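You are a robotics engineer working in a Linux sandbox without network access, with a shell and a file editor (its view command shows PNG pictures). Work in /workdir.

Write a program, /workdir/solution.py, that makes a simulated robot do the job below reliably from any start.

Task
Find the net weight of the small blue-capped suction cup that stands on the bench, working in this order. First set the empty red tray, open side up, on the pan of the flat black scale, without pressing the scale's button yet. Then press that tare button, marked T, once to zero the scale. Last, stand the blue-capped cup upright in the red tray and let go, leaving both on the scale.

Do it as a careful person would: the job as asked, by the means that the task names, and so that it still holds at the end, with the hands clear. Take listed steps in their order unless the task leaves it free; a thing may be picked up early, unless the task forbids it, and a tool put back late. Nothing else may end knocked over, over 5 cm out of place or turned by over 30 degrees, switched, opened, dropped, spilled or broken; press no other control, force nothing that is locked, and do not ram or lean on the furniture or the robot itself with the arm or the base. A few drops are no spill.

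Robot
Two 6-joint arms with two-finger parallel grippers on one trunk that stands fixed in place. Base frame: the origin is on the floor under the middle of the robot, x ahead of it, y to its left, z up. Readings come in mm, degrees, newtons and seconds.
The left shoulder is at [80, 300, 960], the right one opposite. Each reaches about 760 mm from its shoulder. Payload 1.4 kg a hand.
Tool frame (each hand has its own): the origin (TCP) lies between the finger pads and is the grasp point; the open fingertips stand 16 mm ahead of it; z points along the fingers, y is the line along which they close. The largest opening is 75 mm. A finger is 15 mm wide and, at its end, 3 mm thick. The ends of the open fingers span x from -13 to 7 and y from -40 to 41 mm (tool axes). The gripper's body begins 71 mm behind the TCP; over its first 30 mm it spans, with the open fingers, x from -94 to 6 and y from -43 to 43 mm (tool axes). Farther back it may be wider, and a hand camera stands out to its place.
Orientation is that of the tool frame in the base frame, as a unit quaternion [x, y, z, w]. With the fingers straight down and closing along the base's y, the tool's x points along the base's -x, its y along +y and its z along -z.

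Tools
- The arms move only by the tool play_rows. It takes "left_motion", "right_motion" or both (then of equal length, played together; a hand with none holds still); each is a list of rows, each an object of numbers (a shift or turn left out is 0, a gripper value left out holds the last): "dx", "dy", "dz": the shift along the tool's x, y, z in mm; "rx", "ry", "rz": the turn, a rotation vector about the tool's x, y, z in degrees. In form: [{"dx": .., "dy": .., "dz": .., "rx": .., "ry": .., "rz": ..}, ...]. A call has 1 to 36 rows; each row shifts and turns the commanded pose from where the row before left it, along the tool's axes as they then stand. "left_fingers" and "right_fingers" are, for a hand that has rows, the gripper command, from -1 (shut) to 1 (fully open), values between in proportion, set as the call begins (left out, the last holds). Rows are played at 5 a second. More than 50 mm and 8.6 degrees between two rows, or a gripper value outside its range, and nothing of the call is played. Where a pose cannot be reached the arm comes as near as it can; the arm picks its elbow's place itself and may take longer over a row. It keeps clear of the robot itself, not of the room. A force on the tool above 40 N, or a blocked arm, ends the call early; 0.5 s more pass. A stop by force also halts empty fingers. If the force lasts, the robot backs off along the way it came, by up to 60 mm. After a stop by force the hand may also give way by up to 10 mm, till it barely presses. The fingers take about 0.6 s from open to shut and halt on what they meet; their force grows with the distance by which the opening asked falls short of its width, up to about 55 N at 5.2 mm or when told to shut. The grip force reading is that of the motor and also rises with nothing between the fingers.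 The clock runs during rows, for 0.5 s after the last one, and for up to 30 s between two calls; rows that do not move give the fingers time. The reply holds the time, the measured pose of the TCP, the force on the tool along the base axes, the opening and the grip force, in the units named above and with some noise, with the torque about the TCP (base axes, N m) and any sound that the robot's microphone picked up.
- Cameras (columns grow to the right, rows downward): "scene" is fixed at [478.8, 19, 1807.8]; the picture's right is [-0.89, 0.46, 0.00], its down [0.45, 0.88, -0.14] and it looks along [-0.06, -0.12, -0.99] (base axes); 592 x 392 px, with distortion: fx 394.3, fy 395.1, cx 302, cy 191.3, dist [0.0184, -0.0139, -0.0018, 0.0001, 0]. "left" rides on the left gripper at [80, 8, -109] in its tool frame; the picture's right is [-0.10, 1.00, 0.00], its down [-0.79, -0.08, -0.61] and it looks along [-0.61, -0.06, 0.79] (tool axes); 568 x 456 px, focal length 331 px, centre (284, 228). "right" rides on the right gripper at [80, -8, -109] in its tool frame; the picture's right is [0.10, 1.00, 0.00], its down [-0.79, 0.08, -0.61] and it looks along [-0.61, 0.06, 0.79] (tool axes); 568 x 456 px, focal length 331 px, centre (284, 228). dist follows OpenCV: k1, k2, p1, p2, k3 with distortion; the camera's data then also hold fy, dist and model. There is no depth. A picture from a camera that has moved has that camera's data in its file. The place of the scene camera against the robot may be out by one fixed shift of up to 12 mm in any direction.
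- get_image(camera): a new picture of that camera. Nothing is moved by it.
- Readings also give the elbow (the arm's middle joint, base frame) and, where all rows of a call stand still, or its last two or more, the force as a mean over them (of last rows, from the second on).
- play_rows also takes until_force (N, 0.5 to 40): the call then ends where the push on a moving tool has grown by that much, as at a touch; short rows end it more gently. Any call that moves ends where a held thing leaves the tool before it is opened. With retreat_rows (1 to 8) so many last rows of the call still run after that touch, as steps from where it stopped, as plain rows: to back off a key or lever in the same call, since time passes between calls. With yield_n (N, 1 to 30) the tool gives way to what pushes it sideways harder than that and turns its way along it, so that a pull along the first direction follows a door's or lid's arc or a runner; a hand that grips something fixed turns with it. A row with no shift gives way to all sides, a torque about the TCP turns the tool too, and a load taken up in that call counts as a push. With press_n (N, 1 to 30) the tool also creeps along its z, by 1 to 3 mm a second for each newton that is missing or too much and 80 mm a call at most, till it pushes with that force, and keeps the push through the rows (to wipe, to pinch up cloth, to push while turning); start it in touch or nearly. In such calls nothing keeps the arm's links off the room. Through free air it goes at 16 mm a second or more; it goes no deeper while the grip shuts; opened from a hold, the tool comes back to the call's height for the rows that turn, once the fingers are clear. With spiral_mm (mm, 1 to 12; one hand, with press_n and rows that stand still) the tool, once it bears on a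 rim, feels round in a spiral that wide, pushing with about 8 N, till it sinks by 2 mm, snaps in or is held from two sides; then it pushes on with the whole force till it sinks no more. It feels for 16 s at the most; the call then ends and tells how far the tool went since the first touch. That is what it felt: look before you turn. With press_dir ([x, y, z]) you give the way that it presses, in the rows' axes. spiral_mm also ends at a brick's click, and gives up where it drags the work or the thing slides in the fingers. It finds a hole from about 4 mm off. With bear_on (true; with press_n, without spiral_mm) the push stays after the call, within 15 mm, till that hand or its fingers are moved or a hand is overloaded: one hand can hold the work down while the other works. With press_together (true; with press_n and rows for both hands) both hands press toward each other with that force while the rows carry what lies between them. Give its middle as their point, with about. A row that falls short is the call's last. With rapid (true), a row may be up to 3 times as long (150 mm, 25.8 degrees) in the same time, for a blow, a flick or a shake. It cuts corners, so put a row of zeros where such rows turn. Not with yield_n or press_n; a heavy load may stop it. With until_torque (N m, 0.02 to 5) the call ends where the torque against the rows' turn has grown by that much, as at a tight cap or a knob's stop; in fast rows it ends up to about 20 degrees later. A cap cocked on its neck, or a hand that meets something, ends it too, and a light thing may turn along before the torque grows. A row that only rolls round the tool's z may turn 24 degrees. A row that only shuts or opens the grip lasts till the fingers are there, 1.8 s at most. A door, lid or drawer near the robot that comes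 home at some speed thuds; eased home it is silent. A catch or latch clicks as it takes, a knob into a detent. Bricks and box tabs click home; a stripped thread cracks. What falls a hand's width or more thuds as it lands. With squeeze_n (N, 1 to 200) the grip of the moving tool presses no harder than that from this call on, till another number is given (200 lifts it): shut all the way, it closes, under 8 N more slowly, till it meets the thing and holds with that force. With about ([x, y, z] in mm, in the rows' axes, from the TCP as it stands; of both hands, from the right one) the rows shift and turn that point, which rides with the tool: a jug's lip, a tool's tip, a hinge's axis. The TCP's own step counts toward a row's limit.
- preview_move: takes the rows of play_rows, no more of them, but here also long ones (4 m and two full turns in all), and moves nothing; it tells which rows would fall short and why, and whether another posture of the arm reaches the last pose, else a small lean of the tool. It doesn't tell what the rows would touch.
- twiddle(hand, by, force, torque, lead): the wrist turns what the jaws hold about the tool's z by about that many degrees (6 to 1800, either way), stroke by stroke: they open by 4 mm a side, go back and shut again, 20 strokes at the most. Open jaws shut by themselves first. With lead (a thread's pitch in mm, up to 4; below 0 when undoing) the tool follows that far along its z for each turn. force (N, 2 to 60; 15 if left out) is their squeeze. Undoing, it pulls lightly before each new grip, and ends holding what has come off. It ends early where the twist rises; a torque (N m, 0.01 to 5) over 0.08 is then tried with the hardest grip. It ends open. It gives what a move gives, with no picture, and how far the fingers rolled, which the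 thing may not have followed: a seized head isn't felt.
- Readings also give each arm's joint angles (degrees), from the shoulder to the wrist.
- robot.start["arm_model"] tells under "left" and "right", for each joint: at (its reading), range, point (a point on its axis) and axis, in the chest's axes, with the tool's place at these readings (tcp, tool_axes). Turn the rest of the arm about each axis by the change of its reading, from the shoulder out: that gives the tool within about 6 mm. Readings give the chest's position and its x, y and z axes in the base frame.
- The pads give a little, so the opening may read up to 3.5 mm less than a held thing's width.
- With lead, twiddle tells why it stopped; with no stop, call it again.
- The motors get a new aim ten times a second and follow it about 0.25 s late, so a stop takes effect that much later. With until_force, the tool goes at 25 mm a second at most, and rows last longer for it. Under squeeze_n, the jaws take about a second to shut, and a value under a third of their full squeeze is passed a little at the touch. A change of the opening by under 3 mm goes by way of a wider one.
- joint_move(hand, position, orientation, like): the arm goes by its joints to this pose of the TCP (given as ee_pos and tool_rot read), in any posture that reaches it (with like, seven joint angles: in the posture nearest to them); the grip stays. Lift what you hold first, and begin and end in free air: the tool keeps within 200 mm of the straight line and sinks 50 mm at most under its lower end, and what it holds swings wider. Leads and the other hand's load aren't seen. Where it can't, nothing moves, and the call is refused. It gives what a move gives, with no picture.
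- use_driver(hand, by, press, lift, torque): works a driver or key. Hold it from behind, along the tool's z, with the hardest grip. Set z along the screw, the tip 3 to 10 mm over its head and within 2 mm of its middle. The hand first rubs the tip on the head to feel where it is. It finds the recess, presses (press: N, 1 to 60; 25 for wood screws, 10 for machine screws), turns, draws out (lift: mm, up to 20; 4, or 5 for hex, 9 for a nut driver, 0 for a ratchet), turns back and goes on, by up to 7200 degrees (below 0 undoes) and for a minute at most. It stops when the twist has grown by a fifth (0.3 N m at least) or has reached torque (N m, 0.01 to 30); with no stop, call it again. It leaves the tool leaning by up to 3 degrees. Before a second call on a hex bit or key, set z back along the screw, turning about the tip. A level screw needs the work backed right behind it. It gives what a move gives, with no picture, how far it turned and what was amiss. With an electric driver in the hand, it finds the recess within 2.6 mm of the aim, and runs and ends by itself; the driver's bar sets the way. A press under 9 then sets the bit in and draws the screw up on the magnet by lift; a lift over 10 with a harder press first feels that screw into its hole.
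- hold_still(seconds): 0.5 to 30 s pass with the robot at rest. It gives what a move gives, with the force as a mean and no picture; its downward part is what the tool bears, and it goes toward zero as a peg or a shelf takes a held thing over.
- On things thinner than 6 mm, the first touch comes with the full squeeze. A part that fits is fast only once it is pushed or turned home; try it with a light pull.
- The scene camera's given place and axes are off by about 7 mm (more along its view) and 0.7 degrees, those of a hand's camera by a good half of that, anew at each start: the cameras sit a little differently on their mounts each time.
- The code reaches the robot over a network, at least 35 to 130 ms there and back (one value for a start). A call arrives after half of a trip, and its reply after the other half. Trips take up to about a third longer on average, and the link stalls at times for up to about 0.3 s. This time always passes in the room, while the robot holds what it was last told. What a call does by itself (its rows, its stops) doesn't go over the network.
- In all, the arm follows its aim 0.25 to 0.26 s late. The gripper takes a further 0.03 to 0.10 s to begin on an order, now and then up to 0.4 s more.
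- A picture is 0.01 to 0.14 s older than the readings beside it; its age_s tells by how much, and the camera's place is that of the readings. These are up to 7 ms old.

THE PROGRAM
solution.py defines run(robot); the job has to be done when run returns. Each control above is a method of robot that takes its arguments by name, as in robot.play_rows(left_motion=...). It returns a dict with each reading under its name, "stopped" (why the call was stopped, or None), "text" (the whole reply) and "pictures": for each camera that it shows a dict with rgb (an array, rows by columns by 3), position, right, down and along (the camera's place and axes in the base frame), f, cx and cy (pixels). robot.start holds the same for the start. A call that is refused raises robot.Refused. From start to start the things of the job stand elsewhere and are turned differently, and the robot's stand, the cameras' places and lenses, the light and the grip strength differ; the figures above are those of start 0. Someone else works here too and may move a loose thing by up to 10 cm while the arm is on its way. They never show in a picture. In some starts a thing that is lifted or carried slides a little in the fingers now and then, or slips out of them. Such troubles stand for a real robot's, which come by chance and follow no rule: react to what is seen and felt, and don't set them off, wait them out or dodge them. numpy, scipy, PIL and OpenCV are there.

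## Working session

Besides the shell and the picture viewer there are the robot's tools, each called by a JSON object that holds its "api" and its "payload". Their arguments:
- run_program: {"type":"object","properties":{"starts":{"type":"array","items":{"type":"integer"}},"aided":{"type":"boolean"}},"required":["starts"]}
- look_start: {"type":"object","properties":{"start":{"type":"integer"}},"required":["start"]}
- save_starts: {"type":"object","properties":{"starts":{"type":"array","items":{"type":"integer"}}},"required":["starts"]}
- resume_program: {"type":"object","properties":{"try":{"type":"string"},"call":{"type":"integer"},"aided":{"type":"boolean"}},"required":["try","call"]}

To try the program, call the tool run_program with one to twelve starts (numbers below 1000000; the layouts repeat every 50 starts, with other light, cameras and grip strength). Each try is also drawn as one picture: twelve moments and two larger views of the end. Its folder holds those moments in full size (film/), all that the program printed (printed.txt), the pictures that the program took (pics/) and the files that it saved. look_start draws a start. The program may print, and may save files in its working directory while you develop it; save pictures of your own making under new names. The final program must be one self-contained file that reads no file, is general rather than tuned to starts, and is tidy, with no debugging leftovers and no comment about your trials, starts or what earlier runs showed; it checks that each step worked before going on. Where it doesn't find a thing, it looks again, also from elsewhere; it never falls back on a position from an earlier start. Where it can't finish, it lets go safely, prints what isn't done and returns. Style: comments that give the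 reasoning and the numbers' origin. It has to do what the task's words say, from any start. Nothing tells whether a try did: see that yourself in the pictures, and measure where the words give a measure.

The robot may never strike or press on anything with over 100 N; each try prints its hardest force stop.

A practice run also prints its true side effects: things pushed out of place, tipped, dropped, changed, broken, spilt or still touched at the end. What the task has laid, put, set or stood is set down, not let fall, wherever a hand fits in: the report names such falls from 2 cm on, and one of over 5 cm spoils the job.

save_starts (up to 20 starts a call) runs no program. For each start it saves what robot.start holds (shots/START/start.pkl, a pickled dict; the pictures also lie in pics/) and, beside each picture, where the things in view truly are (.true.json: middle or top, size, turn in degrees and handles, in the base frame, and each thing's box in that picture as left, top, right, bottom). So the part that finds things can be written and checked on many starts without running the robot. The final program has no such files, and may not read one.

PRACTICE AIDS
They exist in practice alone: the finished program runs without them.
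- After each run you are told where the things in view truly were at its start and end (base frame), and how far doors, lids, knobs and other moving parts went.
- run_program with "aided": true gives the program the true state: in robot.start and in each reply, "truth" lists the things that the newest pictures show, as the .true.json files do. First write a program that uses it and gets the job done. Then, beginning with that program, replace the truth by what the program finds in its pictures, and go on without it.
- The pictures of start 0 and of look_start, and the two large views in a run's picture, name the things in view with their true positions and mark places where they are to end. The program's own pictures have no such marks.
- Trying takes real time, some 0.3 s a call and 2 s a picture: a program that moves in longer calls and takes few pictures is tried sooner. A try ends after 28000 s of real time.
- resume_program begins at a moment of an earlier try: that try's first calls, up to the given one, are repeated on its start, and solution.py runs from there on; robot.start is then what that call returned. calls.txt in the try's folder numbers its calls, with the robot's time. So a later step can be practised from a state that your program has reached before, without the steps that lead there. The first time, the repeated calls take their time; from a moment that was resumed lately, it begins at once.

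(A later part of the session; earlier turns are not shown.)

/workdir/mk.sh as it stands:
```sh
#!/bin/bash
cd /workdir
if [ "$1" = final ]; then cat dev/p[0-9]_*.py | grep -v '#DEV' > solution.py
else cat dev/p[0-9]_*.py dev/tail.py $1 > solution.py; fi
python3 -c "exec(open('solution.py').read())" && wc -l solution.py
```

```bash
cd /workdir && cat dev/p6_arm.py dev/p7_plan.py
```

```text
# ---- An arm --------------------------------------------------------------
class Arm:
    """One arm with its gripper and camera. Poses are in the frame of its own readings."""

    FULL_OPENING = 75.0
    # Most mm and degrees in one row (a row may have 50 and 8.6).
    FAST, CARRY, GENTLE = (36.0, 6.0), (20.0, 4.0), (8.0, 2.5)
    STIFFNESS = np.array([80, 80, 80, 10, 10, 10])  # of the joints, N m a radian, from how they give under a load
    # How far the joints' readings may be off, the wrist's most; then the arm's place against the scene camera.
    ERROR_SPREAD = np.array([0.5, 0.4, 0.3, 2.2, 1.8, 2.2, 20, 20, 2.5])

    def __init__(self, robot, side):
        self.robot, self.side = robot, side
        self.camera = HandCamera(side)
        model = robot.start["arm_model"][side]
        chest = Pose(robot.start["chest position"], np.transpose(robot.start["chest axes"]))
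        self.base, shoulder, _, elbow, wrist, roll, spin = chest.at(model["point"])
        tool = chest @ Pose(model["tcp"], np.transpose(model["tool_axes"]))
        hub = spin + tool.R[:, 2] * ((roll - spin) @ tool.R[:, 2])  # where the last two axes meet
        self.shoulder = (flat_distance(shoulder, self.base), shoulder[2])
        self.links = np.linalg.norm([elbow - shoulder, wrist - elbow, hub - wrist], axis=1)
        self.hub = tool.inverse().at(hub)
        self.wrist_stop = self.joints(tool)[3] + model["range"][4][1] - model["at"][4]
        self.spin_stop = model["range"][6][1]
        self.clicks = 0
        self.read(robot.start)
        self.command = self.tool
        # Friction leaves each joint short of its aim by its slack, and its own weight
        # pulls it aside by its trim; both are refined on the way.
        self.slack, self.trim = np.array([0.2, 0.55, 0.5, 0.35, 0.3, 0.25]), np.zeros(6)
        self.held = self.grip = None  # the kind of thing in the fingers, and the tool's pose in its frame
        self.errors, self.covariance, self.calibrated = np.zeros(9), np.diag(self.ERROR_SPREAD ** 2), False
        outward = 55 if side == "left" else -55
        self.rest = Pose([*(self.base + turn(z=outward) @ [250, 0, 0])[:2], BENCH_Z + 180], hand_axes(outward / 2, 10))

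    def read(self, reply):
        self.tool = Pose(reply[f"{self.side}_ee_pos"], Rotation.from_quat(reply[f"{self.side}_tool_rot"]).as_matrix())
        self.opening = reply[f"{self.side}_gripper_width"]
        self.clicks += "click" in str(reply.get("heard"))

    # Kinematics: a turning base, three parallel joints, then roll and spin about the hub.
    def solve(self, tool):
        """Joint angles for tool poses, and how many mm of reach each leaves over."""
        upper, fore, last = self.links
        hub = tool.at(self.hub)
        swing = bearing(hub - self.base)
        m = turn(z=-swing) @ tool.R @ np.diag([-1.0, 1.0, -1.0])
        pitch = -np.arctan2(m[..., 0, 2], m[..., 2, 2])
        roll, spin = -np.arcsin(np.clip(m[..., 1, 2], -1, 1)), np.arctan2(m[..., 1, 0], m[..., 1, 1])
        out = flat_distance(hub, self.base) - self.shoulder[0] - last * np.sin(pitch)
        up = hub[..., 2] - self.shoulder[1] + last * np.cos(pitch)
        span = np.hypot(out, up)
        elbow = np.arccos(np.clip((span ** 2 - upper ** 2 - fore ** 2) / (2 * upper * fore), -1, 0.99))
        shoulder = np.arctan2(out, up) - np.arctan2(fore * np.sin(elbow), upper + fore * np.cos(elbow))
        angles = np.degrees([shoulder, elbow, np.pi - shoulder - elbow - pitch, roll, spin])
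        return np.stack([swing, *angles], axis=-1), upper + fore - span

    def joints(self, tool):
        return self.solve(tool)[0]

    def forward(self, joints):
        swing, shoulder, elbow, wrist, roll, spin = np.moveaxis(joints, -1, 0)
        slopes = np.radians(np.stack([shoulder, shoulder + elbow, shoulder + elbow + wrist], axis=-1))
        hub = xyz(self.shoulder[0] + np.sin(slopes) @ self.links, 0, self.shoulder[1] + np.cos(slopes) @ self.links)
        axes = turn(y=shoulder + elbow + wrist - 180) @ turn(x=roll) @ turn(z=spin) @ np.diag([-1.0, 1.0, -1.0])
        return Pose([*self.base[:2], 0], turn(z=swing)) @ Pose(hub, axes) @ Pose(-self.hub)

    def leeway(self, tool):
        """How far, in mm, poses stay inside what the arm can do; a degree at the wrist is about 4 mm."""
        joints, spare = self.solve(tool)
        _, _, elbow, wrist, roll, spin = np.moveaxis(joints, -1, 0)
        return np.min([spare - 5, 4 * (150 - elbow), 4 * (self.wrist_stop - 2 - wrist),
                       4 * (75 - np.abs(roll)), 4 * (self.spin_stop - 4 - np.abs(spin))], axis=0)

    def nudged(self, joints, by):
        """How all that rides with the tool moves when the joints are changed by so much."""
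        return self.forward(joints + by) @ self.forward(joints).inverse()

    def droop(self, joints):
        """By how much the joints have to be aimed off to bear the arm and what it holds."""
        if not self.held:
            return self.trim
        middle = (self.forward(joints) @ self.grip.inverse()).at(self.held.middle)
        levers = np.degrees(self.nudged(joints, np.eye(6)).at(middle)[:, 2] - middle[2]) / 1000  # metres
        return self.trim + np.degrees(self.held.weight * levers / self.STIFFNESS)

    # Motion
    def play(self, rows, **options):
        for first in range(0, len(rows), 36):
            reply = self.robot.play_rows(**{f"{self.side}_motion": rows[first:first + 36]}, **options)
            self.read(reply)
            if reply["stopped"]:
                self.command = self.tool  # as the robot does after a stop
                raise Upset(reply["stopped"])

    def follow(self, poses, pace, touching=False):
        """Go through poses, by the joints between them, easing in and out.

        Each joint is aimed past its goal by its slack, so that friction leaves
        it on the goal. What a move in free air misses corrects slack and trim.
        """
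        knots = self.joints(Pose.join([self.tool, poses]))
        between = np.linspace(0, len(knots) - 1, 8 * len(knots))
        dense = np.stack([np.interp(between, range(len(knots)), k) for k in knots.T], axis=-1)
        path = self.forward(dense)
        steps = path[:-1].inverse() @ path[1:]
        effort = np.cumsum([0, *np.max([np.linalg.norm(steps.p, axis=1) / pace[0],
                                        np.linalg.norm(turn_vector(steps.R), axis=1) / pace[1]], axis=0)])
        speed = np.convolve(np.ones(int(effort[-1]) + 1), np.ones(3))
        marks = effort[-1] * np.cumsum(speed) / speed.sum()
        lead, before, rows = self.joints(self.command) - knots[0] - self.droop(knots[0]), knots[0], []
        for joints in np.stack([np.interp(marks, effort, d) for d in dense.T], axis=-1):
            lead, before = np.clip(lead + 6 * (joints - before), -self.slack, self.slack), joints
            rows += self.rows_to(self.forward(joints + lead + self.droop(joints)))
        self.play(rows)
        miss = np.clip(knots[-1] - self.joints(self.tool), -1, 1) * (not touching)
        self.slack = np.clip(self.slack + 0.12 * miss * lead / self.slack, 0.1, 1)
        self.trim = np.clip(self.trim + 0.22 * miss, -1, 1)

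    def rows_to(self, aim):
        """Rows that take the commanded pose to `aim`."""
        step = self.command.inverse() @ aim
        spin = turn_vector(step.R)
        count = int(max(np.linalg.norm(step.p) / 48, np.linalg.norm(spin) / 8.3)) + 1
        self.command = aim
        return [dict(zip(("dx", "dy", "dz", "rx", "ry", "rz"),
                         (np.r_[step.p @ turn(*spin * i / count), spin] / count).tolist())) for i in range(count)]

    def straight(self, goal, pace=GENTLE, touching=False):
        share = np.linspace(0, 1, 7)[1:, None]
        spin = turn_vector(self.tool.R.T @ goal.R) * share
        self.follow(Pose(self.tool.p + share * (goal.p - self.tool.p), self.tool.R @ turn(*spin.T)), pace, touching)

    def settle(self, goal, within, pace=GENTLE):
        """Go straight to a pose and make up for what the soft joints miss."""
        for _ in range(4):
            self.straight(goal, pace)
            if (np.abs(goal.p - self.tool.p) < within).all():
                break

    def set_fingers(self, opening, **options):
        """Open or shut the fingers and give them the time that this takes."""
        fingers = {f"{self.side}_fingers": 2 * opening / self.FULL_OPENING - 1}
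        self.play([{"dx": 0.0}] * (4 if opening else 7), **fingers, **options)

    def within_reach(self, pose):
        """The pose, drawn in toward the shoulder as far as is needed to reach it."""
        inward = unit((self.base - pose.p) * [1, 1, 0])
        options = pose.shifted(np.arange(0, 500, 5)[:, None] * inward)
        return options[np.argmax(np.minimum(self.leeway(options), 3))]

    def rise_clear(self):
        """Straight up off the work, then on to a height where nothing on the bench is in the way."""
        if self.tool.p[2] < TRAVEL_Z - 15:
            lifts = np.linspace(0, TRAVEL_Z - self.tool.p[2], 7)[1:]
            self.follow(Pose.join([self.within_reach(self.tool.shifted(UP * lift)) for lift in lifts]), self.CARRY)

    def let_go(self):
        """After an upset: lower what is still in the fingers till it bears on something, open, and rise."""
        kind, self.held, above = self.held, None, self.tool
        if kind and self.opening > 1:
            with contextlib.suppress(Upset):
                for depth in range(10, 101, 10):
                    self.straight(above.shifted(-UP * depth), touching=True)
                    if self.tool.p[2] > above.p[2] - depth + 6:  # twice what friction holds back
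                        break
            self.set_fingers(kind.release)
        self.rise_clear()

    def travel(self, goal):
        self.rise_clear()
        if self.opening < self.FULL_OPENING - 1:
            self.set_fingers(self.FULL_OPENING)
        self.follow(self.within_reach(goal.shifted(UP * max(0, TRAVEL_Z - goal.p[2]))), self.FAST)

    def park(self):
        """Out of the scene camera's sight of the bench, and out of the other arm's way."""
        if np.linalg.norm(self.tool.p - self.rest.p) > 30:
            self.travel(self.rest)

    # Sight
    def view(self):
        picture = self.robot.get_image(camera=self.side)["pictures"][self.side]
        return self.camera.view(picture, self.tool, self.opening)

    def seat_camera(self):
        """Find the camera's seat, with the open fingertips before some bare stretch of bench."""
        for heading, lean in itertools.product((0.5, 0, -0.5, -1), (30, 40, 20)):
            if self.camera.seated:
                return
            self.travel(Pose(self.rest.p, hand_axes(heading * self.rest.yaw, lean)))
            self.view()

    def look_at(self, place, aside=0.0, lean=25.0):
        """A view with the place a little short of the fingertips; `aside` swings the hand round it."""
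        self.seat_camera()
        axes = hand_axes(bearing(place - self.base) + aside, lean)
        self.travel(Pose(place, axes) @ Pose(xyz(z=-150)))
        return self.view()

    def error_at(self, tool):
        """What takes true frames near the tool into the frame of the readings."""
        return self.nudged(self.joints(tool), self.errors[:6]).shifted(self.errors[6:])

    def as_read(self, tool):
        """What the readings must show for the tool to be truly at these poses."""
        return self.error_at(tool) @ tool

    def as_seen(self, thing):
        """Where a thing that truly has this frame appears from here."""
        return self.error_at(self.tool) @ thing

    def as_true(self, seen):
        return self.error_at(self.tool).inverse() @ seen

    def calibrate(self, seen, thing, mark, round_thing=False):
        """Refine the readings' errors (a Kalman step) by how a thing of known frame appears.

        `mark` is its best seen point. A small round thing tells its place only.
        """
        place, nudged = seen.at(mark), self.nudged(self.joints(self.tool), np.eye(6))
        slopes = np.c_[np.c_[nudged.at(place) - place, turn_vector(nudged.R)].T, np.eye(6, 3)]
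        error = np.r_[place - thing.at(mark), turn_vector(seen.R @ thing.R.T)]
        noise = np.array([8, 8, 2, 0.7, 0.7, 1.2]) + 1000 * round_thing * (np.arange(6) > 2)
        gain = self.covariance @ slopes.T @ np.linalg.inv(slopes @ self.covariance @ slopes.T + np.diag(noise ** 2))
        self.errors += gain @ (error - slopes @ self.errors)
        self.covariance -= gain @ slopes @ self.covariance
        self.calibrated |= not round_thing


# ---- Planning ------------------------------------------------------------
class Relief:
    """How high things stand over the bench, cell by cell, and where it is bare."""

    def __init__(self, scene, scale, tray, cup, moving, margin):
        """`moving` is the frame, tray or cup, that is about to be lifted away; all else grows by `margin`."""
        self.cells = np.dstack([Scene.ORIGIN + Scene.CELL * np.moveaxis(np.indices(Scene.CELLS), 0, -1),
                                np.full(Scene.CELLS, BENCH_Z)])
        pixels = scene.project(self.cells)
        from_scale = box_distance(scale, SCALE_HALF, self.cells)
        from_tray = box_distance(tray, TRAY_HALF, self.cells)
        from_cup = flat_distance(self.cells, cup.at(CAP_MIDDLE)) - (SKIRT_RADIUS if cup.tilt < 45 else 27)
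        named = np.min([from_scale, from_tray, from_cup], axis=0) < 16  # with their shadows
        bare = cv2.medianBlur((sample(scene.bare, pixels) > 0.5).astype(np.uint8), 7)
        bench = cv2.fillPoly(np.zeros_like(bare), [cv2.convexHull(contour(blobs(bare | named, 1)[0]))], 1) > 0
        dark = cv2.medianBlur(((sample(scene.paleness, pixels, 1) < 0.3) & bench & ~named).astype(np.uint8), 9)
        self.free = (bare > 0) | named & (self.cells[..., 0] > BENCH_EDGE_X)
        self.button = scale.at(BUTTON)
        # Unknown dark things are taken to be as high as the other tray.
        self.height = np.max([40.0 * cv2.dilate(dark, np.ones((5, 5))), SCALE_HEIGHT * (from_scale < margin)], 0)
        if moving is not tray:
            wall = np.where(from_tray > -12 - margin, TRAY_HEIGHT, TRAY_FLOOR)
            self.raise_to(tray.p[2] + wall, from_tray < margin)
        if moving is not cup:
            self.raise_to(cup.at(CAP_MIDDLE)[2] + CUP_HEIGHT - CAP_MIDDLE[2], from_cup < margin + 4)

    def raise_to(self, z, where):
        self.height = np.maximum(self.height, (z - BENCH_Z) * where)

    @staticmethod
    def look_up(chart, points):
        cell = np.clip(np.round((points[..., :2] - Scene.ORIGIN) / Scene.CELL).astype(int), 0, np.array(chart.shape) - 1)
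        return chart[cell[..., 0], cell[..., 1]]

    def clearance(self, points):
        """The least height of each set of points over whatever is under them."""
        guard = (SCALE_HEIGHT + 15) * (flat_distance(points, self.button) < 24)  # no finger near the button
        return (points[..., 2] - BENCH_Z - np.maximum(self.look_up(self.height, points), guard)).min(axis=-1)

    def has_room(self, points):
        return self.look_up(self.free & (self.height == 0), points).all(axis=-1)


def hand_points(opening):
    """Points on the underside of the fingers, the gripper's body and the camera's 25 mm cube."""
    fingers = [(x, s * (opening / 2 + y), z) for z, front, thick in ((16, -4, 3), (-10, -22, 9), (-35, -50, 18))
               for x in (front, 6) for y in (0, thick) for s in (-1, 1)]
    body = itertools.product((-94, -44, 6), (-60, -30, 0, 30, 60), [-68])
    camera = itertools.product((66, 94), (-20, 0, 20), (-97, -121))
    return np.array([*fingers, *body, *camera], float)


class Tray:
    """How the tray is seen and held: by a wall, one finger inside and one outside."""

    name = "tray"
    find = staticmethod(close_tray)
    opening, held_width, release = 42.0, (1.0, 9.0), 38.0
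    held_doubt = (4, 4, 8, 4)  # it may droop or swing in the pinch
    weight = 1.57  # N
    gap = 28.0  # kept under it on the way: it may slide by 8 mm and tip, and the arm trail by as much
    squeeze = 200  # all there is: the whole tray hangs sideways from the pinch
    middle = xyz(z=TRAY_HEIGHT / 2)
    shape = np.vstack(TRAY_SHAPE)
    footprint = np.vstack([TRAY_RIM * [k, k, 0] for k in (1, 0.7, 0.35)])

    @staticmethod
    def grips():
        """Tool poses in the tray's frame, and what each costs."""
        side, way, lean, along = grid([0, 90, 180, 270], [-1, 1], np.arange(0, 51, 5), [-45, -22, 0, 22, 45])
        wall = np.where(side % 180, TRAY_HALF[1], TRAY_HALF[0]) - 6.5
        # The walls slope outward by 8 degrees; the fingers do the same, so the tray hangs level.
        # At 24 mm the fingertips stay 3 mm over the tray's floor.
        grips = Pose(R=turn(z=side)) @ Pose(xyz(wall, along, 24), hand_axes(90 * way, lean, 8 * way))
        return grips, ((lean - 22) / 20) ** 2 + 0.5 * np.maximum(lean - 40, 0) + (along / 16) ** 2 + wall / 100

    @staticmethod
    def rests():
        x, y, yaw = grid(np.arange(450, 651, 25), np.arange(-250, 351, 30), np.arange(-180, 180, 15))
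        return Pose(xyz(x, y, BENCH_Z), turn(z=yaw))


class Cup:
    """How the cup is seen and held: across its blue cap."""

    name = "cup"
    find = staticmethod(close_cup)
    opening, held_width, release = 62.0, (21.0, 37.0), 52.0
    held_doubt = (1.5, 4, 0.001, 0.001)  # the fingers hide too much of the cap to tell its tilt
    weight = 0.16
    gap = 20.0
    squeeze = 25
    middle = CAP_MIDDLE
    shape = np.vstack([SKIRT, *CAP_SHAPE, STUD])
    footprint = np.vstack([circle(SKIRT_RADIUS + 8, z)[::2] for z in (0, CUP_HEIGHT)])

    @staticmethod
    def grips():
        heading, lean = grid(np.arange(-180, 180, 15), np.arange(0, 46, 5))
        # At 23 mm the pads cover the cap and the fingertips stay over the skirt's brim.
        grips = Pose(xyz(z=23), hand_axes(heading, lean))
        return grips, ((lean - 20) / 20) ** 2 + 0.5 * np.maximum(lean - 40, 0)

    @staticmethod
    def rests():
        x, y, yaw = grid(np.arange(440, 601, 40), np.arange(-200, 201, 25), np.arange(-180, 180, 30))
        return Pose(xyz(x, y, BENCH_Z), turn(z=yaw))


class FallenCup(Cup):
    """The cup after a slip has tipped it over: gripped leaning one way, it is stood up by leaning the other."""

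    find = staticmethod(rough_cup)
    opening = 56.0
    footprint = np.vstack([circle(SKIRT_RADIUS + 4, 0)[::2], circle(CAP_RADIUS, CUP_HEIGHT)[::2]])

    @staticmethod
    def grips():
        way, slant = grid([-1, 1], np.arange(20, 146, 5))
        # 6 mm short of the cup's axis, so that the fingertips stay off the ground.
        grips = Pose(xyz(z=20), hand_axes(90 - 90 * way, way * slant)) @ Pose(xyz(z=-6))
        return grips, np.zeros(len(way))

    @classmethod
    def on_bench(cls, tilts):
        x, y, yaw, tilt = grid(np.arange(430, 561, 40), np.arange(-320, 361, 40), np.arange(-180, 180, 20), tilts)
        frames = Pose(xyz(x, y), turn(z=yaw) @ turn(y=tilt)) @ Pose(-CAP_MIDDLE)
        return frames.shifted(np.outer(BENCH_Z - frames.at(cls.shape)[..., 2].min(axis=1), UP))

    @classmethod
    def rests(cls):
        return cls.on_bench([LYING_TILT])


def reach_cost(leeway):
    """Nothing with 25 mm in hand for errors of sight, rising to the edge of reach."""
    return np.where(leeway > 0, 3 * np.clip(1 - leeway / 25, 0, 1) ** 2, np.inf)


def posture_cost(arm, tools):
    """What it costs to work at tool poses and just over them; a straight wrist is read most truly."""
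    roll, spin = np.moveaxis(arm.joints(tools)[..., 4:], -1, 0)
    leeway = np.minimum(arm.leeway(tools), arm.leeway(tools.shifted(UP * HOVER)) + 4)
    return reach_cost(leeway) + (roll / 60) ** 2 + (spin / 90) ** 2


def carry_path(arm, kind, grip, start, goal, relief):
    """The cheapest way for the held thing from over `start` to over `goal`: its frames and the cost.

    It stays low, so that a slip is only a short fall, and rises early over
    what is in the way. It had rather go round tall things and the button.
    """
    share = np.linspace(0, 1, 25)
    first, last = start @ grip, goal @ grip
    attitude = turn(z=-first.yaw) @ first.R
    pitch = turn_vector(attitude.T @ turn(z=-last.yaw) @ last.R)
    line = goal.at(kind.middle) - start.at(kind.middle)
    aside = unit(np.cross(UP, line) + 1e-6)
    ground = cv2.dilate(relief.height, np.ones((7, 7)))
    best = (None, np.inf)
    for bulge, haste in itertools.product((0, -40, 40, -90, 90), (1, 0.5, 2)):
        turned = share ** haste if haste >= 1 else 1 - (1 - share) ** 2
        axes = turn(z=first.yaw + turned * (last.yaw - first.yaw)) @ attitude @ turn(*np.outer(pitch, turned)) @ grip.R.T
        middles = start.at(kind.middle) + np.outer(share, line) + np.outer(bulge * np.sin(np.pi * share), aside)
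        path = Pose(middles, axes) @ Pose(-kind.middle)
        outline = path.at(kind.footprint)
        under = relief.look_up(ground, outline).max(axis=1)
        way = np.cumsum([0, *np.linalg.norm(np.diff(outline, axis=0), axis=2).max(axis=1)])
        height = (under - 0.8 * np.abs(way - way[:, None])).max(axis=1) + kind.gap
        path = path.shifted(np.outer(BENCH_Z + height - path.at(kind.shape)[..., 2].min(axis=1), UP))
        cost = (reach_cost(arm.leeway(path @ grip).min() + 4) + way[-1] / 400 + (under.mean() + under[-1]) / 40
                + 4 * (under.max() > max(under[0], under[-1], SCALE_HEIGHT)) * (kind is Tray)
                + 4 * (flat_distance(outline, relief.button).min() < 18))
        if cost < best[1]:
            best = (path, cost)
    return best


def plan_move(arms, kind, start, goals, goal_costs, relief, failed):
    """The arm, grip and destination for the thing's next move, or None.

    The destination is one of the goals; or, where no one grip reaches both ends
    well, a bare place on the bench from which a second grip does. Grips like
    the tool poses in `failed` are shunned.
    """
    grips, grip_costs = kind.grips()

    def hold_costs(frames, opening):
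        """By frame, arm and grip."""
        tools = frames[:, None] @ grips
        costs = np.stack([posture_cost(arm, tools) for arm in arms], axis=1) + grip_costs / 2
        reached = np.isfinite(costs).any(axis=1)
        reached[reached] = relief.clearance(tools[reached].at(hand_points(opening))) > 1
        return np.where(reached[:, None], costs, np.inf)

    picking = hold_costs(Pose.join([start]), kind.opening)
    for tool in failed:
        change = tool.inverse() @ start @ grips
        picking += 2 * (np.linalg.norm(change.p, axis=1) < 50) * (np.linalg.norm(turn_vector(change.R), axis=1) < 20)
    placing = hold_costs(goals, kind.release) + goal_costs[:, None, None]
    rests = kind.rests()
    rests = rests[relief.has_room(rests.at(kind.footprint * 1.1))]
    resting = hold_costs(rests, kind.opening)
    onward = np.minimum((resting + placing.min(axis=0)).min(axis=(1, 2), initial=np.inf),
                        30 + flat_distance(rests.p, goals.p[0]) / 20)  # or at least get nearer
    onward += flat_distance(rests.p, goals.p[0]) / 400 + 4  # a second grip is worth 4 of discomfort
    ends = Pose.join([goals, rests])
    totals = picking + np.concatenate([placing, resting + onward[:, None, None]])
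    rough = totals + (flat_distance(ends.p, start.p) / 400)[:, None, None]
    best = (None, np.inf)
    for index in np.argsort(rough, axis=None)[:150]:
        end, arm, grip = np.unravel_index(index, totals.shape)
        if rough[end, arm, grip] >= best[1] - 0.5:
            break
        cost = totals[end, arm, grip] + carry_path(arms[arm], kind, grips[grip], start, ends[end], relief)[1]
        if cost < best[1]:
            best = ((arms[arm], grips[grip], ends[end]), cost)
    return best[0]


def pan_goals(scale, cup):
    """Frames for the tray on the pan that leave the display in sight and the button free for a finger.

    The tray is wider than the scale, so it gives way to a cup that stands close by.
    """
    ahead, aside, askew, flip = grid([3, 8, 13], [-12, 0, 12], np.arange(-10, 31, 5), [0, 180])
    goals = scale @ Pose(PAN + xyz(ahead, aside), turn(z=askew + flip))
    fit = np.array([leaves_controls_free(goals[i], scale, 8) for i in range(len(ahead))])
    room = np.array([box_distance(goals[i], TRAY_HALF, cup.p) for i in range(len(ahead))]) - CAP_RADIUS
    costs = (ahead / 10) ** 2 + (aside / 8) ** 2 + (askew / 18) ** 2 + np.clip(12 - room, 0, 24) / 2
    return goals[fit], costs[fit]


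def leaves_controls_free(tray, scale, spare=0.0):
    """Whether the tray's lip stays off the display, and 24 mm (the finger's slope) from the button's middle."""
    return (box_distance(tray, TRAY_HALF, scale.at(BUTTON)) > 24 + spare
            and box_distance(tray, TRAY_HALF, scale.at(DISPLAY_CORNERS)).min() > spare - 5)


def standing_goals(relief):
    """Frames for a fallen cup stood up on bare bench. It topples only past 35 degrees, so 20 still rights itself."""
    goals = FallenCup.on_bench([10, 15, 20])
    goals = goals[relief.has_room(goals.at(circle(2.5 * SKIRT_RADIUS, 0)))]
    return goals, (goals.tilt / 15) ** 2


def tray_goals(tray):
    """Frames for the cup standing in the tray, the middle preferred."""
    x, y, yaw = grid([-15, 0, 15], [-30, -15, 0, 15, 30], np.arange(-180, 180, 15))
    return tray @ Pose(xyz(x, y, TRAY_FLOOR), turn(z=yaw)), (np.hypot(x, y) / 25) ** 2
```

```bash
cd /workdir && cat dev/p8_job.py; cat dev/tail.py; cat brief.sh
```

```text
# ---- The job -------------------------------------------------------------
class Job:
    """The three steps. What comes next is always decided from a fresh look at the bench."""

    FINGERTIP = np.array([3.5, 0.0, 16.0])  # near the shut fingers' lowest edge when they lean forward

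    def __init__(self, robot):
        self.robot = robot
        self.arms = [Arm(robot, side) for side in ("left", "right")]
        self.scene_shift = None  # what the scene camera's place is off, once a hand camera has told
        self.scene = self.scale = self.tray = self.cup = None
        self.failed_grips, self.false_cups = [], []
        self.upsets = 0  # in a row
        self.dropped = None  # a thing that has slipped is set down again, even if it fell into its place
        self.cup_stands = True  # as far as is known; an upset on the way puts it in doubt
        self.presses, self.clicked, self.tared = 0, False, False
        self.tray_grams = None

    # Looking
    def overhead(self):
        picture = self.robot.get_image(camera="scene")["pictures"]["scene"]
        return Scene(picture, 0.0 if self.scene_shift is None else self.scene_shift)

    def survey(self):
        """Take the arms out of sight and find the three things from above, or else with the hands' cameras."""
        for arm in self.arms:
            arm.park()
        self.scene = self.overhead()
        self.scale = self.scene.scale() or self.search_scale()
        self.tray = self.scene.tray(self.scale) or self.search_tray()
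        self.cup = self.cup_from_above() or self.search_cup()

    def cup_from_above(self):
        places = self.scene.cups()
        if not places:
            return None
        place = min(places, key=lambda p: (sum(flat_distance(p, other) < 30 for other in self.false_cups),
                                           flat_distance(p, (self.cup or self.tray).p)))
        cap = self.scene.on_level(self.scene.project(place + CAP_MIDDLE), self.floor_at(place) + CAP_MIDDLE[2])[0]
        return Pose(cap - CAP_MIDDLE)

    def search(self, name, find, last, height, yaws, mark):
        """A thing's frame by a hand camera: where it was last seen, then all over the bench.

        A find counts once a second look, aimed at its point `mark`, bears it out.
        """
        spots = list(xyz(*grid([450, 620], [-330, -110, 110, 330]), height))
        for spot in ([last.at(mark)] if last else []) + sorted(spots, key=lambda p: p[1]):
            arm = self.arm_near(spot)
            view = arm.look_at(spot)
            for yaw in yaws:
                guess = Pose(spot, turn(z=yaw + (last.yaw if last else 0))) @ Pose(-mark)
                seen = find(view, arm.as_seen(guess), arm.tool.p, WIDE_DOUBT)
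                if seen:
                    thing = arm.as_true(seen)
                    seen = find(arm.look_at(thing.at(mark)), arm.as_seen(thing), arm.tool.p, WIDE_DOUBT)
                    if seen:
                        return arm.as_true(seen)
                    break
        raise Upset(f"the {name} is nowhere to be seen")

    def search_scale(self):
        top = BENCH_Z + SCALE_HEIGHT
        return self.search("scale", close_scale, self.scale, top, (0, 60, -60), DISPLAY_MIDDLE).levelled(top)

    def search_tray(self):
        tray = self.search("tray", close_tray, self.tray, BENCH_Z + Tray.middle[2], (0, 90, 45, -45), Tray.middle)
        return at_rest(tray, self.scale)

    def search_cup(self):
        cup = self.search("cup", possible_cup, self.cup, BENCH_Z + CAP_MIDDLE[2], (0,), CAP_MIDDLE)
        return cup.levelled(self.floor_at(cup.p))

    def inspect_cup(self):
        """The cup's frame, standing or fallen, from three sides."""
        arm, looks = self.arm_near(self.cup.p), []
        self.level_up(arm)
        for aside, lean in ((-45, 20), (45, 20), (0, 10)):
            looks.append((arm.look_at(self.cup.p, aside, lean), arm.as_seen(self.cup)))
        cup = cup_from_all_sides(looks)
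        if not cup:
            self.false_cups.append(self.cup.p)
            raise Upset("the hand camera cannot make out how the cup stands")
        return self.cup @ cup

    def level_up(self, arm):
        """Before an arm first works on the cup, which is too small to show what is level, it looks at the tray."""
        if not arm.calibrated:
            seen = close_tray(arm.look_at(self.tray.p), self.tray, arm.tool.p, WIDE_DOUBT)
            if seen:
                arm.calibrate(seen, self.tray, Tray.middle)

    def arm_near(self, place):
        """The arm nearest to a place, with the other one out of its way."""
        return self.alone(min(self.arms, key=lambda arm: flat_distance(arm.base, place)))

    def alone(self, arm):
        for other in self.arms:
            if other is not arm:
                other.park()
        return arm

    def floor_at(self, place):
        """The height of what the cup would stand on there."""
        if box_distance(self.tray, TRAY_HALF, place) < 0:
            return self.tray.p[2] + TRAY_FLOOR
        return BENCH_Z + SCALE_HEIGHT * (box_distance(self.scale, SCALE_HALF, place) < 0)

    def tray_is_on_pan(self):
        # The pan is 140 mm across, so with its middle within 25 mm the tray rests squarely on it.
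        # Once tared it is left alone unless it has clearly been shifted.
        off = flat_distance(self.tray.p, self.scale.at(PAN))
        return off < 40 if self.tared else off < 25 and leaves_controls_free(self.tray, self.scale)

    def cup_is_in_tray(self):
        return box_distance(self.tray, TRAY_HALF, self.cup.p) < -(SKIRT_RADIUS + 14)

    # Moving a thing
    @staticmethod
    def sight(arm, kind, expected, doubt, within, needed=True):
        """The thing's frame by the hand camera, if it is still about where it was (a degree counts as 3 mm)."""
        seen = kind.find(arm.view(), expected, arm.tool.p, doubt)
        if not seen:
            if needed:
                raise Upset(f"the hand camera does not find the {kind.name}")
            return expected
        if max(flat_distance(seen.p, expected.p), 3 * abs(wrap(seen.yaw - expected.yaw))) > within:
            raise Upset(f"the {kind.name} is not where it was seen before")
        return seen

    def pick(self, arm, kind, grip, thing):
        """Close in on a thing in three looks, from afar, from just over it and between the fingers, and grip it."""
        arm.seat_camera()
        if kind is not Tray:
            self.level_up(arm)
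        arm.travel(arm.as_read(thing @ grip @ Pose(xyz(z=-STAND_OFF))))
        seen = self.sight(arm, kind, arm.as_seen(thing), WIDE_DOUBT, 36)
        if thing.tilt < 1:
            arm.calibrate(seen, thing, grip.p, kind is Cup)
        arm.settle(arm.within_reach((seen @ grip).shifted(UP * HOVER)), (4, 4, 8), arm.CARRY)
        arm.set_fingers(kind.opening)
        seen = self.sight(arm, kind, seen, CLOSE_DOUBT, 12)
        for _ in range(3):
            arm.settle(seen @ grip, 2.5)
            # The fingers may hide too much of it; at a second attempt the look from just above will do.
            seen = self.sight(arm, kind, seen, CLOSE_DOUBT, 12, needed=not self.upsets)
            if np.abs((seen @ grip).p - arm.tool.p).max() < 4:
                break
        if thing.tilt < 1:
            arm.calibrate(seen, thing, grip.p, kind is Cup)
        arm.set_fingers(0, squeeze_n=kind.squeeze)
        arm.held, arm.grip = kind, grip
        self.check_hold(arm)

    @staticmethod
    def check_hold(arm):
        if not arm.held.held_width[0] < arm.opening < arm.held.held_width[1]:
            raise Upset(f"the {arm.held.name} is not between the fingers")

    def measure_grip(self, arm):
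        """See how the thing sits in the fingers now: it may have sagged or slid."""
        self.check_hold(arm)
        seen = arm.held.find(arm.view(), arm.tool @ arm.grip.inverse(), arm.tool.p, arm.held.held_doubt)
        if seen:
            arm.grip = seen.inverse() @ arm.tool

    def set_down(self, arm, down):
        """Lower the held thing till it stands, and let go."""
        arm.settle(down.shifted(UP * 10), (2.5, 2.5, 5))
        self.check_hold(arm)
        kind, arm.held = arm.held, None  # the arm stops making up for the weight as it lands
        for beyond in (0, 5):  # the soft arm presses with under half a newton for each mm
            arm.straight(down.shifted(-UP * beyond), touching=True)
            if arm.tool.p[2] < down.p[2] + 7:
                break
        arm.set_fingers(kind.release)
        arm.rise_clear()

    def relief_round(self, thing, margin=8):
        return Relief(self.scene, self.scale, self.tray, self.cup, thing, margin)

    def move(self, kind, thing, goals, goal_costs):
        """Take a thing to one of the goals, or to a place on the way there."""
        self.dropped = None
        for margin in (8, 2, -4):  # for what the scene camera is off; less only where nothing else will do
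            plan = plan_move(self.arms, kind, thing, goals, goal_costs, self.relief_round(thing, margin), self.failed_grips)
            if plan:
                break
        else:
            raise Upset(f"no grip reaches the {kind.name}")
        arm, grip, end = plan
        self.failed_grips.append(thing @ grip)  # till it has worked
        self.pick(self.alone(arm), kind, grip, thing)
        arm.settle(arm.within_reach(arm.tool.shifted(UP * kind.gap)), (9, 9, 6))
        self.measure_grip(arm)
        path, _ = carry_path(arm, kind, arm.grip, thing, end, self.relief_round(thing))
        if path is None:
            raise Upset(f"the {kind.name} sits too far askew in the fingers")
        self.failed_grips.pop()
        self.dropped = kind  # till it has been set down
        arm.follow(arm.as_read(path @ arm.grip), arm.CARRY)
        self.measure_grip(arm)
        down = arm.as_read(end @ arm.grip)
        if kind is Tray:  # from above, tray and scale are seen with the same error
            believed = arm.as_true(arm.tool @ arm.grip.inverse())
            held = self.overhead().held_tray(believed) or believed
            print("  held tray", held.p - believed.p, held.yaw - believed.yaw) #DEV
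            down = down.shifted((believed.p - held.p) * [1, 1, 0])
        self.set_down(arm, down)
        self.dropped = None

    # The scale
    def plan_press(self):
        """The arm for the button, and its tool pose on the button in the scale's frame."""
        heading, lean = grid(np.arange(-40, 41, 5), np.arange(15, 41, 5))
        touches = Pose(BUTTON, hand_axes(heading, lean)) @ Pose(-self.FINGERTIP)
        costs = np.array([posture_cost(arm, self.scale @ touches) for arm in self.arms]) + (heading / 50) ** 2 + lean / 30
        if not np.isfinite(costs.min()):
            raise Upset("the scale's button is out of reach")
        arm, touch = np.unravel_index(costs.argmin(), costs.shape)
        return self.arms[arm], touches[touch]

    def visit_scale(self):
        """Bring a hand camera over the display: the arm, its pose for a press, the scale as seen, and the grams."""
        arm, touch = self.plan_press()
        self.alone(arm).seat_camera()
        for aside, back in ((25, 75), (25, 110), (-15, 90), (65, 90)):
            arm.travel(arm.as_read(self.scale @ Pose(xyz(y=aside)) @ touch @ Pose(xyz(z=-back))))
            view = arm.view()
            seen = close_scale(view, arm.as_seen(self.scale), arm.tool.p, WIDE_DOUBT)
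            if seen:
                if flat_distance(seen.at(BUTTON), self.scale.at(BUTTON)) > 55:  # more than camera and arm are off
                    raise Upset("the scale is not where it was seen before")
                arm.calibrate(seen, self.scale, DISPLAY_MIDDLE)
                return arm, touch, seen, read_display(view, seen)
        raise Upset("the hand camera does not find the scale")

    def align_scene_camera(self):
        """Shift the scene camera so that it agrees with a hand camera on where the scale is."""
        arm = self.visit_scale()[0]
        self.scene_shift = arm.errors[6:] * [1, 1, 0]
        arm.errors[6:] -= self.scene_shift

    def is_zeroed(self, grams):
        """The display tells. Where it cannot be read, the click does: the button must not be pressed twice."""
        return grams == 0 or self.clicked and (grams is None or grams != self.tray_grams)

    def tare(self):
        arm, touch, seen, grams = self.visit_scale()
        if self.presses and self.is_zeroed(grams):
            self.tared = True
            return
        if self.presses == 3:
            raise Unfinished("the scale does not answer its button")
        if not grams and not self.upsets:  # if the tray is on the pan at a second look too, glare hides the digits
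            raise Upset("the display does not show the tray's weight")
        self.tray_grams, vantage = grams, arm.tool
        arm.set_fingers(0, squeeze_n=20)
        for height in (30, 12):
            arm.settle(seen @ Pose(UP * height) @ touch, (1.5, 1.5, 4), arm.CARRY)
            seen = close_scale(arm.view(), seen, arm.tool.p, CLOSE_DOUBT) or seen
        arm.settle(seen @ Pose(UP * 8) @ touch, (1.5, 1.5, 4))
        self.presses += 1
        clicks = arm.clicks
        try:  # aimed 18 mm too deep, the soft arm presses with about 10 N
            arm.straight(seen @ Pose(-UP * (10 + 8 * self.presses)) @ touch, touching=True)
            arm.straight(seen @ Pose(UP * 30) @ touch, touching=True)
        finally:
            self.clicked |= arm.clicks > clicks
        arm.straight(vantage, arm.CARRY)
        view = arm.view()
        seen = close_scale(view, seen, arm.tool.p, WIDE_DOUBT)
        self.tared = bool(seen) and read_display(view, seen) == 0

    # The whole
    def place_cup(self):
        """One move of the cup toward standing in the tray; True if it is seen to stand there already."""
        if not self.cup_stands or self.cup_is_in_tray():
            self.cup = self.inspect_cup()
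        self.cup_stands = False
        if self.cup.tilt > 1:
            self.move(FallenCup, self.cup, *standing_goals(self.relief_round(self.cup)))
            return False
        self.cup = self.cup.levelled(self.floor_at(self.cup.p))
        if self.cup_is_in_tray() and not self.dropped:
            return True
        self.move(Cup, self.cup, *tray_goals(self.tray))
        self.cup_stands = True
        return False

    def next_step(self):
        """Do what the bench's state calls for; True once nothing is left."""
        self.survey()
        if self.scene_shift is None:
            self.align_scene_camera()
        elif self.dropped is Tray or not self.tray_is_on_pan():
            self.move(Tray, self.tray, *pan_goals(self.scale, self.cup))
        elif not self.tared:
            self.tare()
        else:
            return self.place_cup()
        return False

    def work(self):
        for _ in range(30):  # five steps if all goes well, and a few more for second grips and mishaps
            try:
                for arm in self.arms:
                    arm.let_go()
                if self.next_step():
                    return
                self.upsets = 0
            except Upset as upset:
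                self.upsets += 1
                if self.upsets == 6:
                    raise Unfinished(str(upset)) from upset
                print(f"Looking again: {upset}.")
        raise Unfinished("things keep ending up out of place")

    def net_weight(self):
        """What the display shows, in words."""
        with contextlib.suppress(Upset):
            grams = self.visit_scale()[-1]
            if grams is not None:
                return f"{grams} g"
        return "on the display, which could not be read"

    def steps_left(self):
        steps = ["set the tray on the pan"] * (not (self.tray and self.tray_is_on_pan()))
        return ", ".join(steps + ["press the tare button"] * (not self.tared) + ["stand the cup in the tray"])

    def withdraw(self):
        for arm in self.arms:
            for action in (arm.let_go, arm.park):
                with contextlib.suppress(Upset, self.robot.Refused):
                    action()


def run(robot):
    job = Job(robot)
    try:
        job.work()
        print(f"Done. The cup's net weight is {job.net_weight()}.")
    except (Unfinished, robot.Refused) as reason:
        print(f"Not done: {job.steps_left()} ({reason}).")
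    finally:
        job.withdraw()


# ======== DEV LOGGING ========
import pickle as _pk, time as _tm
np.set_printoptions(suppress=True, linewidth=220, precision=1)
_print = print; _OUT = open('dev.txt', 'w')
def print(*a):
    _print(*a, file=_OUT, flush=True)
    if str(a[0]).startswith(('Done', 'Not done', 'END')): _print(*a)
_LOG = []; _ST = {'truth': [], 'n': 0, 't': 0, 'pic': None}
def _f(P):
    if P is None: return 'None'
    if isinstance(P, Pose): return f'{P.p} yaw{P.yaw:.1f} tilt{min(P.tilt,180-P.tilt):.1f}'
    if isinstance(P, np.ndarray) and P.shape == (3, 3): return f'axis {P[:, 2] * 100}'
    return str(P)
def _truth(only=None):
    out = ''
    for t in _ST['truth'] or []:
        k = {'red hold tray': 'tray', 'blue-capped suction cup': 'cup', 'check scale': 'scale'}.get(t['name'])
        if k and 'centre' in t and (only is None or k in only): out += f" {k}({t['centre'][0]:.0f},{t['centre'][1]:.0f},{t['foot_top_z'][0]:.0f} y{t.get('yaw') or 0:.0f} t{t.get('tilt')})"
        if 'tare' in t['name'] and t.get('now'): out += f" btn {t['now']}"
    return ' TRUE' + out if out else ''
class _Robot:
    def __init__(s, r): s.r = r; s.start = r.start; s.Refused = r.Refused
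    def play_rows(s, **k):
        rep = s.r.play_rows(**k); _ST['n'] += 1; _ST['t'] = rep['time']; _ST['rep'] = rep
        snd = [l for l in rep['text'].split('\n') if 'sound' in l or 'heard' in l]
        if snd or rep['stopped']: print('   !!', _ST['n'], snd, rep['stopped'])
        return rep
    def hold_still(s, **k):
        _ST['n'] += 1; return s.r.hold_still(**k)
    def get_image(s, camera):
        rep = s.r.get_image(camera=camera); _ST['n'] += 1; _ST['truth'] = rep.get('truth'); return rep
def _pack(v):
    d = dict(v.__dict__); d = {k: d[k] for k in ('position', 'axes', 'focal', 'centre', 'dist')}
    d['png'] = cv2.imencode('.png', np.dstack([v.rgb.clip(0,255).astype(np.uint8), v.hidden]))[1]; return d
def _plain(x):
    if isinstance(x, Pose): return ('Pose', x.p, x.R)
    if isinstance(x, View): return ('View', _pack(x))
    if isinstance(x, (list, tuple)): return [_plain(y) for y in x]
    return x
def _wrapfind(name, f):
    def g(*a):
        t = _tm.process_time(); r = f(*a)
        print(f"  [{_ST['n']}] {name}: {_f(r)}" + (f' d{r.p - a[1].p}' if isinstance(r, Pose) and len(a) > 1 and isinstance(a[1], Pose) else '') + f' {_tm.process_time()-t:.1f}s' + _truth(name))
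        _LOG.append((_ST['n'], name, _plain(a), _plain(r), _ST['truth'])); return r
    return g
for _n in ('close_tray', 'close_cup', 'close_scale', 'read_display', 'rough_cup', 'cup_from_all_sides'):
    if _n in globals(): globals()[_n] = _wrapfind(_n, globals()[_n])
Tray.find = staticmethod(close_tray); Cup.find = staticmethod(close_cup); FallenCup.find = staticmethod(rough_cup)
def _after(cls, name, say):
    f = getattr(cls, name)
    def g(s, *a, **k):
        r = None
        try:
            r = f(s, *a, **k); return r
        finally: say(s, r, *a, **k)
    setattr(cls, name, g)
def _sayfollow(s, r, poses, pace, touching=False):
    g = Pose.join([poses])[-1]
    print(f"     [{_ST['n']}] t{_ST['t']} {s.side[0]} to {_f(g)} err{s.tool.p - g.p} F{_ST['rep'][s.side + '_force']} w{s.opening} lw{s.leeway(g):.0f}" + ' touch' * touching)
_after(Arm, 'follow', _sayfollow)
_J = []; _rt = Arm.rows_to; _fo = Arm.follow
def _rows_to(s, aim): _ST.setdefault('aims', []).append(s.joints(aim)); return _rt(s, aim)
def _follow(s, poses, pace, touching=False):
    _ST['aims'] = [s.joints(s.command)]; q0 = s.joints(s.tool); sl = s.slack.copy()
    _fo(s, poses, pace, touching)
    _J.append(dict(side=s.side, q0=q0, aims=np.array(_ST['aims']), goal=s.joints(Pose.join([poses])[-1]), q=s.joints(s.tool), F=_ST['rep'][s.side + '_force'], M=_ST['rep'][s.side + '_moment'], w=s.opening, touch=touching, slack=sl, n=_ST['n']))
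Arm.rows_to = _rows_to; Arm.follow = _follow
_after(Arm, 'set_fingers', lambda s, r, o, **k: print(f"     [{_ST['n']}] fingers {o} -> {s.opening} f{_ST['rep'][s.side + '_grasp_force']} at {s.tool.p}"))
_after(Arm, 'calibrate', lambda s, r, *a: print('  calib', s.side, s.errors))
_after(Scene, 'held_tray', lambda s, r, g: _LOG.append((_ST['n'], 'held_tray', _plain([s, g]), _plain(r), _ST['truth'])))
def _saysurvey(s, r):
    print(f"SURVEY [{_ST['n']}] t{_ST['t']} scale {_f(s.scale)} ({getattr(s.scene,'score',0):.2f}) tray {_f(s.tray)} cup {_f(s.cup)} shift {s.scene_shift}" + _truth())
    if s.scene: _LOG.append((_ST['n'], 'survey', _plain([s.scene]), _plain([s.scale, s.tray, s.cup]), _ST['truth']))
_after(Job, 'survey', _saysurvey)
def _saygrip(s, r, a):
    b = a.as_true(a.tool @ a.grip.inverse())
    print('  grip', a.grip.p, 'believed', a.held.name, _f(b), f'low {b.at(a.held.shape)[:, 2].min():.1f}')
_after(Job, 'measure_grip', _saygrip)
_pm = plan_move
def plan_move(arms, kind, start, *a):
    t = _tm.process_time(); r = _pm(arms, kind, start, *a)
    print('PLAN', kind.name, r and f'{r[0].side} grip {_f(r[1])} end {_f(r[2])}', f'{_tm.process_time()-t:.1f}s'); return r
_run = run
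def run(robot):
    try: _run(_Robot(robot))
    finally:
        print('END calls', _ST['n'], 'time', _ST['t']); _pk.dump(_LOG, open('log.pkl', 'wb')); _pk.dump(_J, open('joints.pkl', 'wb'))
#!/bin/bash
for r in "$@"; do for d in /workdir/runs/$(printf %03d $r)_*; do echo "== ${d##*/}"; f=$d/dev.txt; [ -f $f ] || f=$d/printed.txt
grep -E "PLAN|Looking|!!|: None [0-9]|Done|done|END|Error|Traceback" $f | grep -v "\['heard: click'\] None" | sed 's/ TRUE.*//; s/; the commanded pose.*//; s/  */ /g' | cut -c1-150 | uniq -c | sed 's/^ *1 //'; done; done
```

```bash
cd /workdir && ./mk.sh && grep -c -i sabot solution.py; sed -n 1,200p runs/015_start12/dev.txt | grep -E "^\s*\[(7[0-9]|9[0-5])\]|SURVEY|Looking" | cut -c1-220
```

```text
1601 solution.py
0
SURVEY [3] t5.0 scale [ 549.3 -375.   838. ] yaw0.0 tilt0.0 (1.91) tray [ 658.6 -152.1  820. ] yaw114.2 tilt0.0 cup [574.3   5.1 820. ] yaw0.0 tilt0.0 shift None TRUE tray(639,-141,820 y-66 t0) cup(556,13,820 y13 t0) sca
SURVEY [11] t15.3 scale [ 533.8 -363.4  838. ] yaw0.1 tilt0.0 (1.91) tray [ 643.1 -140.5  820. ] yaw114.2 tilt0.0 cup [558.8  16.7 820. ] yaw0.0 tilt0.0 shift [-15.5  11.6  -0. ] TRUE tray(639,-141,820 y-66 t0) cup(556,1
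SURVEY [31] t51.8 scale [ 532.3 -364.8  838. ] yaw-1.1 tilt0.0 (1.84) tray [ 556.4 -356.9  838. ] yaw1.1 tilt0.0 cup [558.8  16.7 820. ] yaw0.0 tilt0.0 shift [-15.5  11.6  -0. ] TRUE tray(554,-354,838 y1 t0) cup(556,13,8
SURVEY [47] t78.1 scale [ 532.3 -364.9  838. ] yaw-1.1 tilt0.0 (1.87) tray [ 556.4 -356.9  838. ] yaw1.2 tilt0.0 cup [558.8  16.7 820. ] yaw0.0 tilt0.0 shift [-15.5  11.6  -0. ] TRUE tray(554,-354,838 y1 t0) cup(556,13,8
Looking again: DROPPED.
SURVEY [64] t112.2 scale [ 532.3 -364.9  838. ] yaw-1.1 tilt0.0 (1.86) tray [ 556.4 -356.9  838. ] yaw1.2 tilt0.0 cup [ 577.2 -214.6  820. ] yaw0.0 tilt0.0 shift [-15.5  11.6  -0. ] TRUE tray(554,-354,838 y1 t0) cup(574,
  [70] cup_from_all_sides: [-3.   1.8  2.9] yaw0.0 tilt0.0 1.0s TRUE cup(574,-214,820 y-163 t0)
     [71] t131.3 r to [ 546.3 -260.   940. ] yaw61.2 tilt30.7 err[ 1.3 -0.6 -2.3] F[11.8, 0.0, 2.3] w74.9 lw36
  [72] rough_cup: [ 575.1 -206.1  820. ] yaw1.2 tilt0.7 d[ 1.6  4.4 -0.8] 0.0s TRUE cup(575,-214,820 y-163 t0)
  [72] close_cup: [ 575.1 -206.1  820. ] yaw1.2 tilt0.7 d[ 1.6  4.4 -0.8] 0.1s TRUE cup(575,-214,820 y-163 t0)
     [73] t133.5 r to [ 575.  -206.3  878. ] yaw61.2 tilt30.7 err[-0.6  0.3  0.6] F[-8.0, 0.0, -0.5] w74.9 lw35
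     [74] fingers 62.0 -> 61.9 f0.1 at [ 577.2 -205.7  878.3]
  [75] rough_cup: None 0.0s TRUE cup(638,-232,820 y-163 t0)
  [75] close_cup: None 0.0s TRUE cup(638,-232,820 y-163 t0)
Looking again: the hand camera does not find the cup.
     [76] t137.2 r to [ 577.2 -205.7  940. ] yaw61.1 tilt30.7 err[1.9 0.7 1.6] F[-8.1, -0.7, -2.6] w61.9 lw11
     [77] fingers 75.0 -> 74.8 f0.0 at [ 579.3 -205.8  941.9]
     [78] t143.4 r to [ 203.3 -504.7 1000. ] yaw-27.5 tilt10.0 err[-0.5  0.7 -0.5] F[2.4, -1.3, 0.1] w74.8 lw56
SURVEY [79] t143.4 scale [ 532.3 -364.9  838. ] yaw-1.1 tilt0.0 (1.86) tray [ 556.4 -356.9  838. ] yaw1.2 tilt0.0 cup [ 642.6 -232.6  820. ] yaw0.0 tilt0.0 shift [-15.5  11.6  -0. ] TRUE tray(554,-354,838 y1 t0) cup(638,
  [90] close_cup: [ 639.  -231.   820.6] yaw1.4 tilt0.2 d[-0.8 -0.5 -0.2] 0.0s TRUE cup(638,-232,820 y-163 t0)
     [91] t167.8 r to [ 639.  -231.1  843.6] yaw16.4 tilt35.0 err[ 2.1 -1.3  4.4] F[0.7, 0.4, 1.9] w62.0 lw36
     [92] t169.0 r to [ 639.  -231.1  843.6] yaw16.4 tilt35.0 err[ 0.6 -0.   0.1] F[-11.7, -1.1, 0.5] w62.0 lw36
  [93] rough_cup: None 0.0s TRUE cup(638,-232,820 y-163 t0)
  [93] close_cup: None 0.0s TRUE cup(638,-232,820 y-163 t0)
     [94] fingers 0 -> 27.5 f21.3 at [ 640.  -229.9  842.7]
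     [95] t174.6 r to [ 640.  -229.9  862.7] yaw16.4 tilt35.3 err[-1.4  0.1 -6.7] F[1.0, 0.2, -1.1] w27.5 lw32
SURVEY [106] t190.6 scale [ 532.7 -365.   838. ] yaw-1.3 tilt0.0 (1.86) tray [ 555.8 -354.9  838. ] yaw2.7 tilt0.0 cup [ 560.5 -357.8  842. ] yaw0.0 tilt0.0 shift [-15.5  11.6  -0. ] TRUE tray(553,-353,838 y3 t0) cup(558
```

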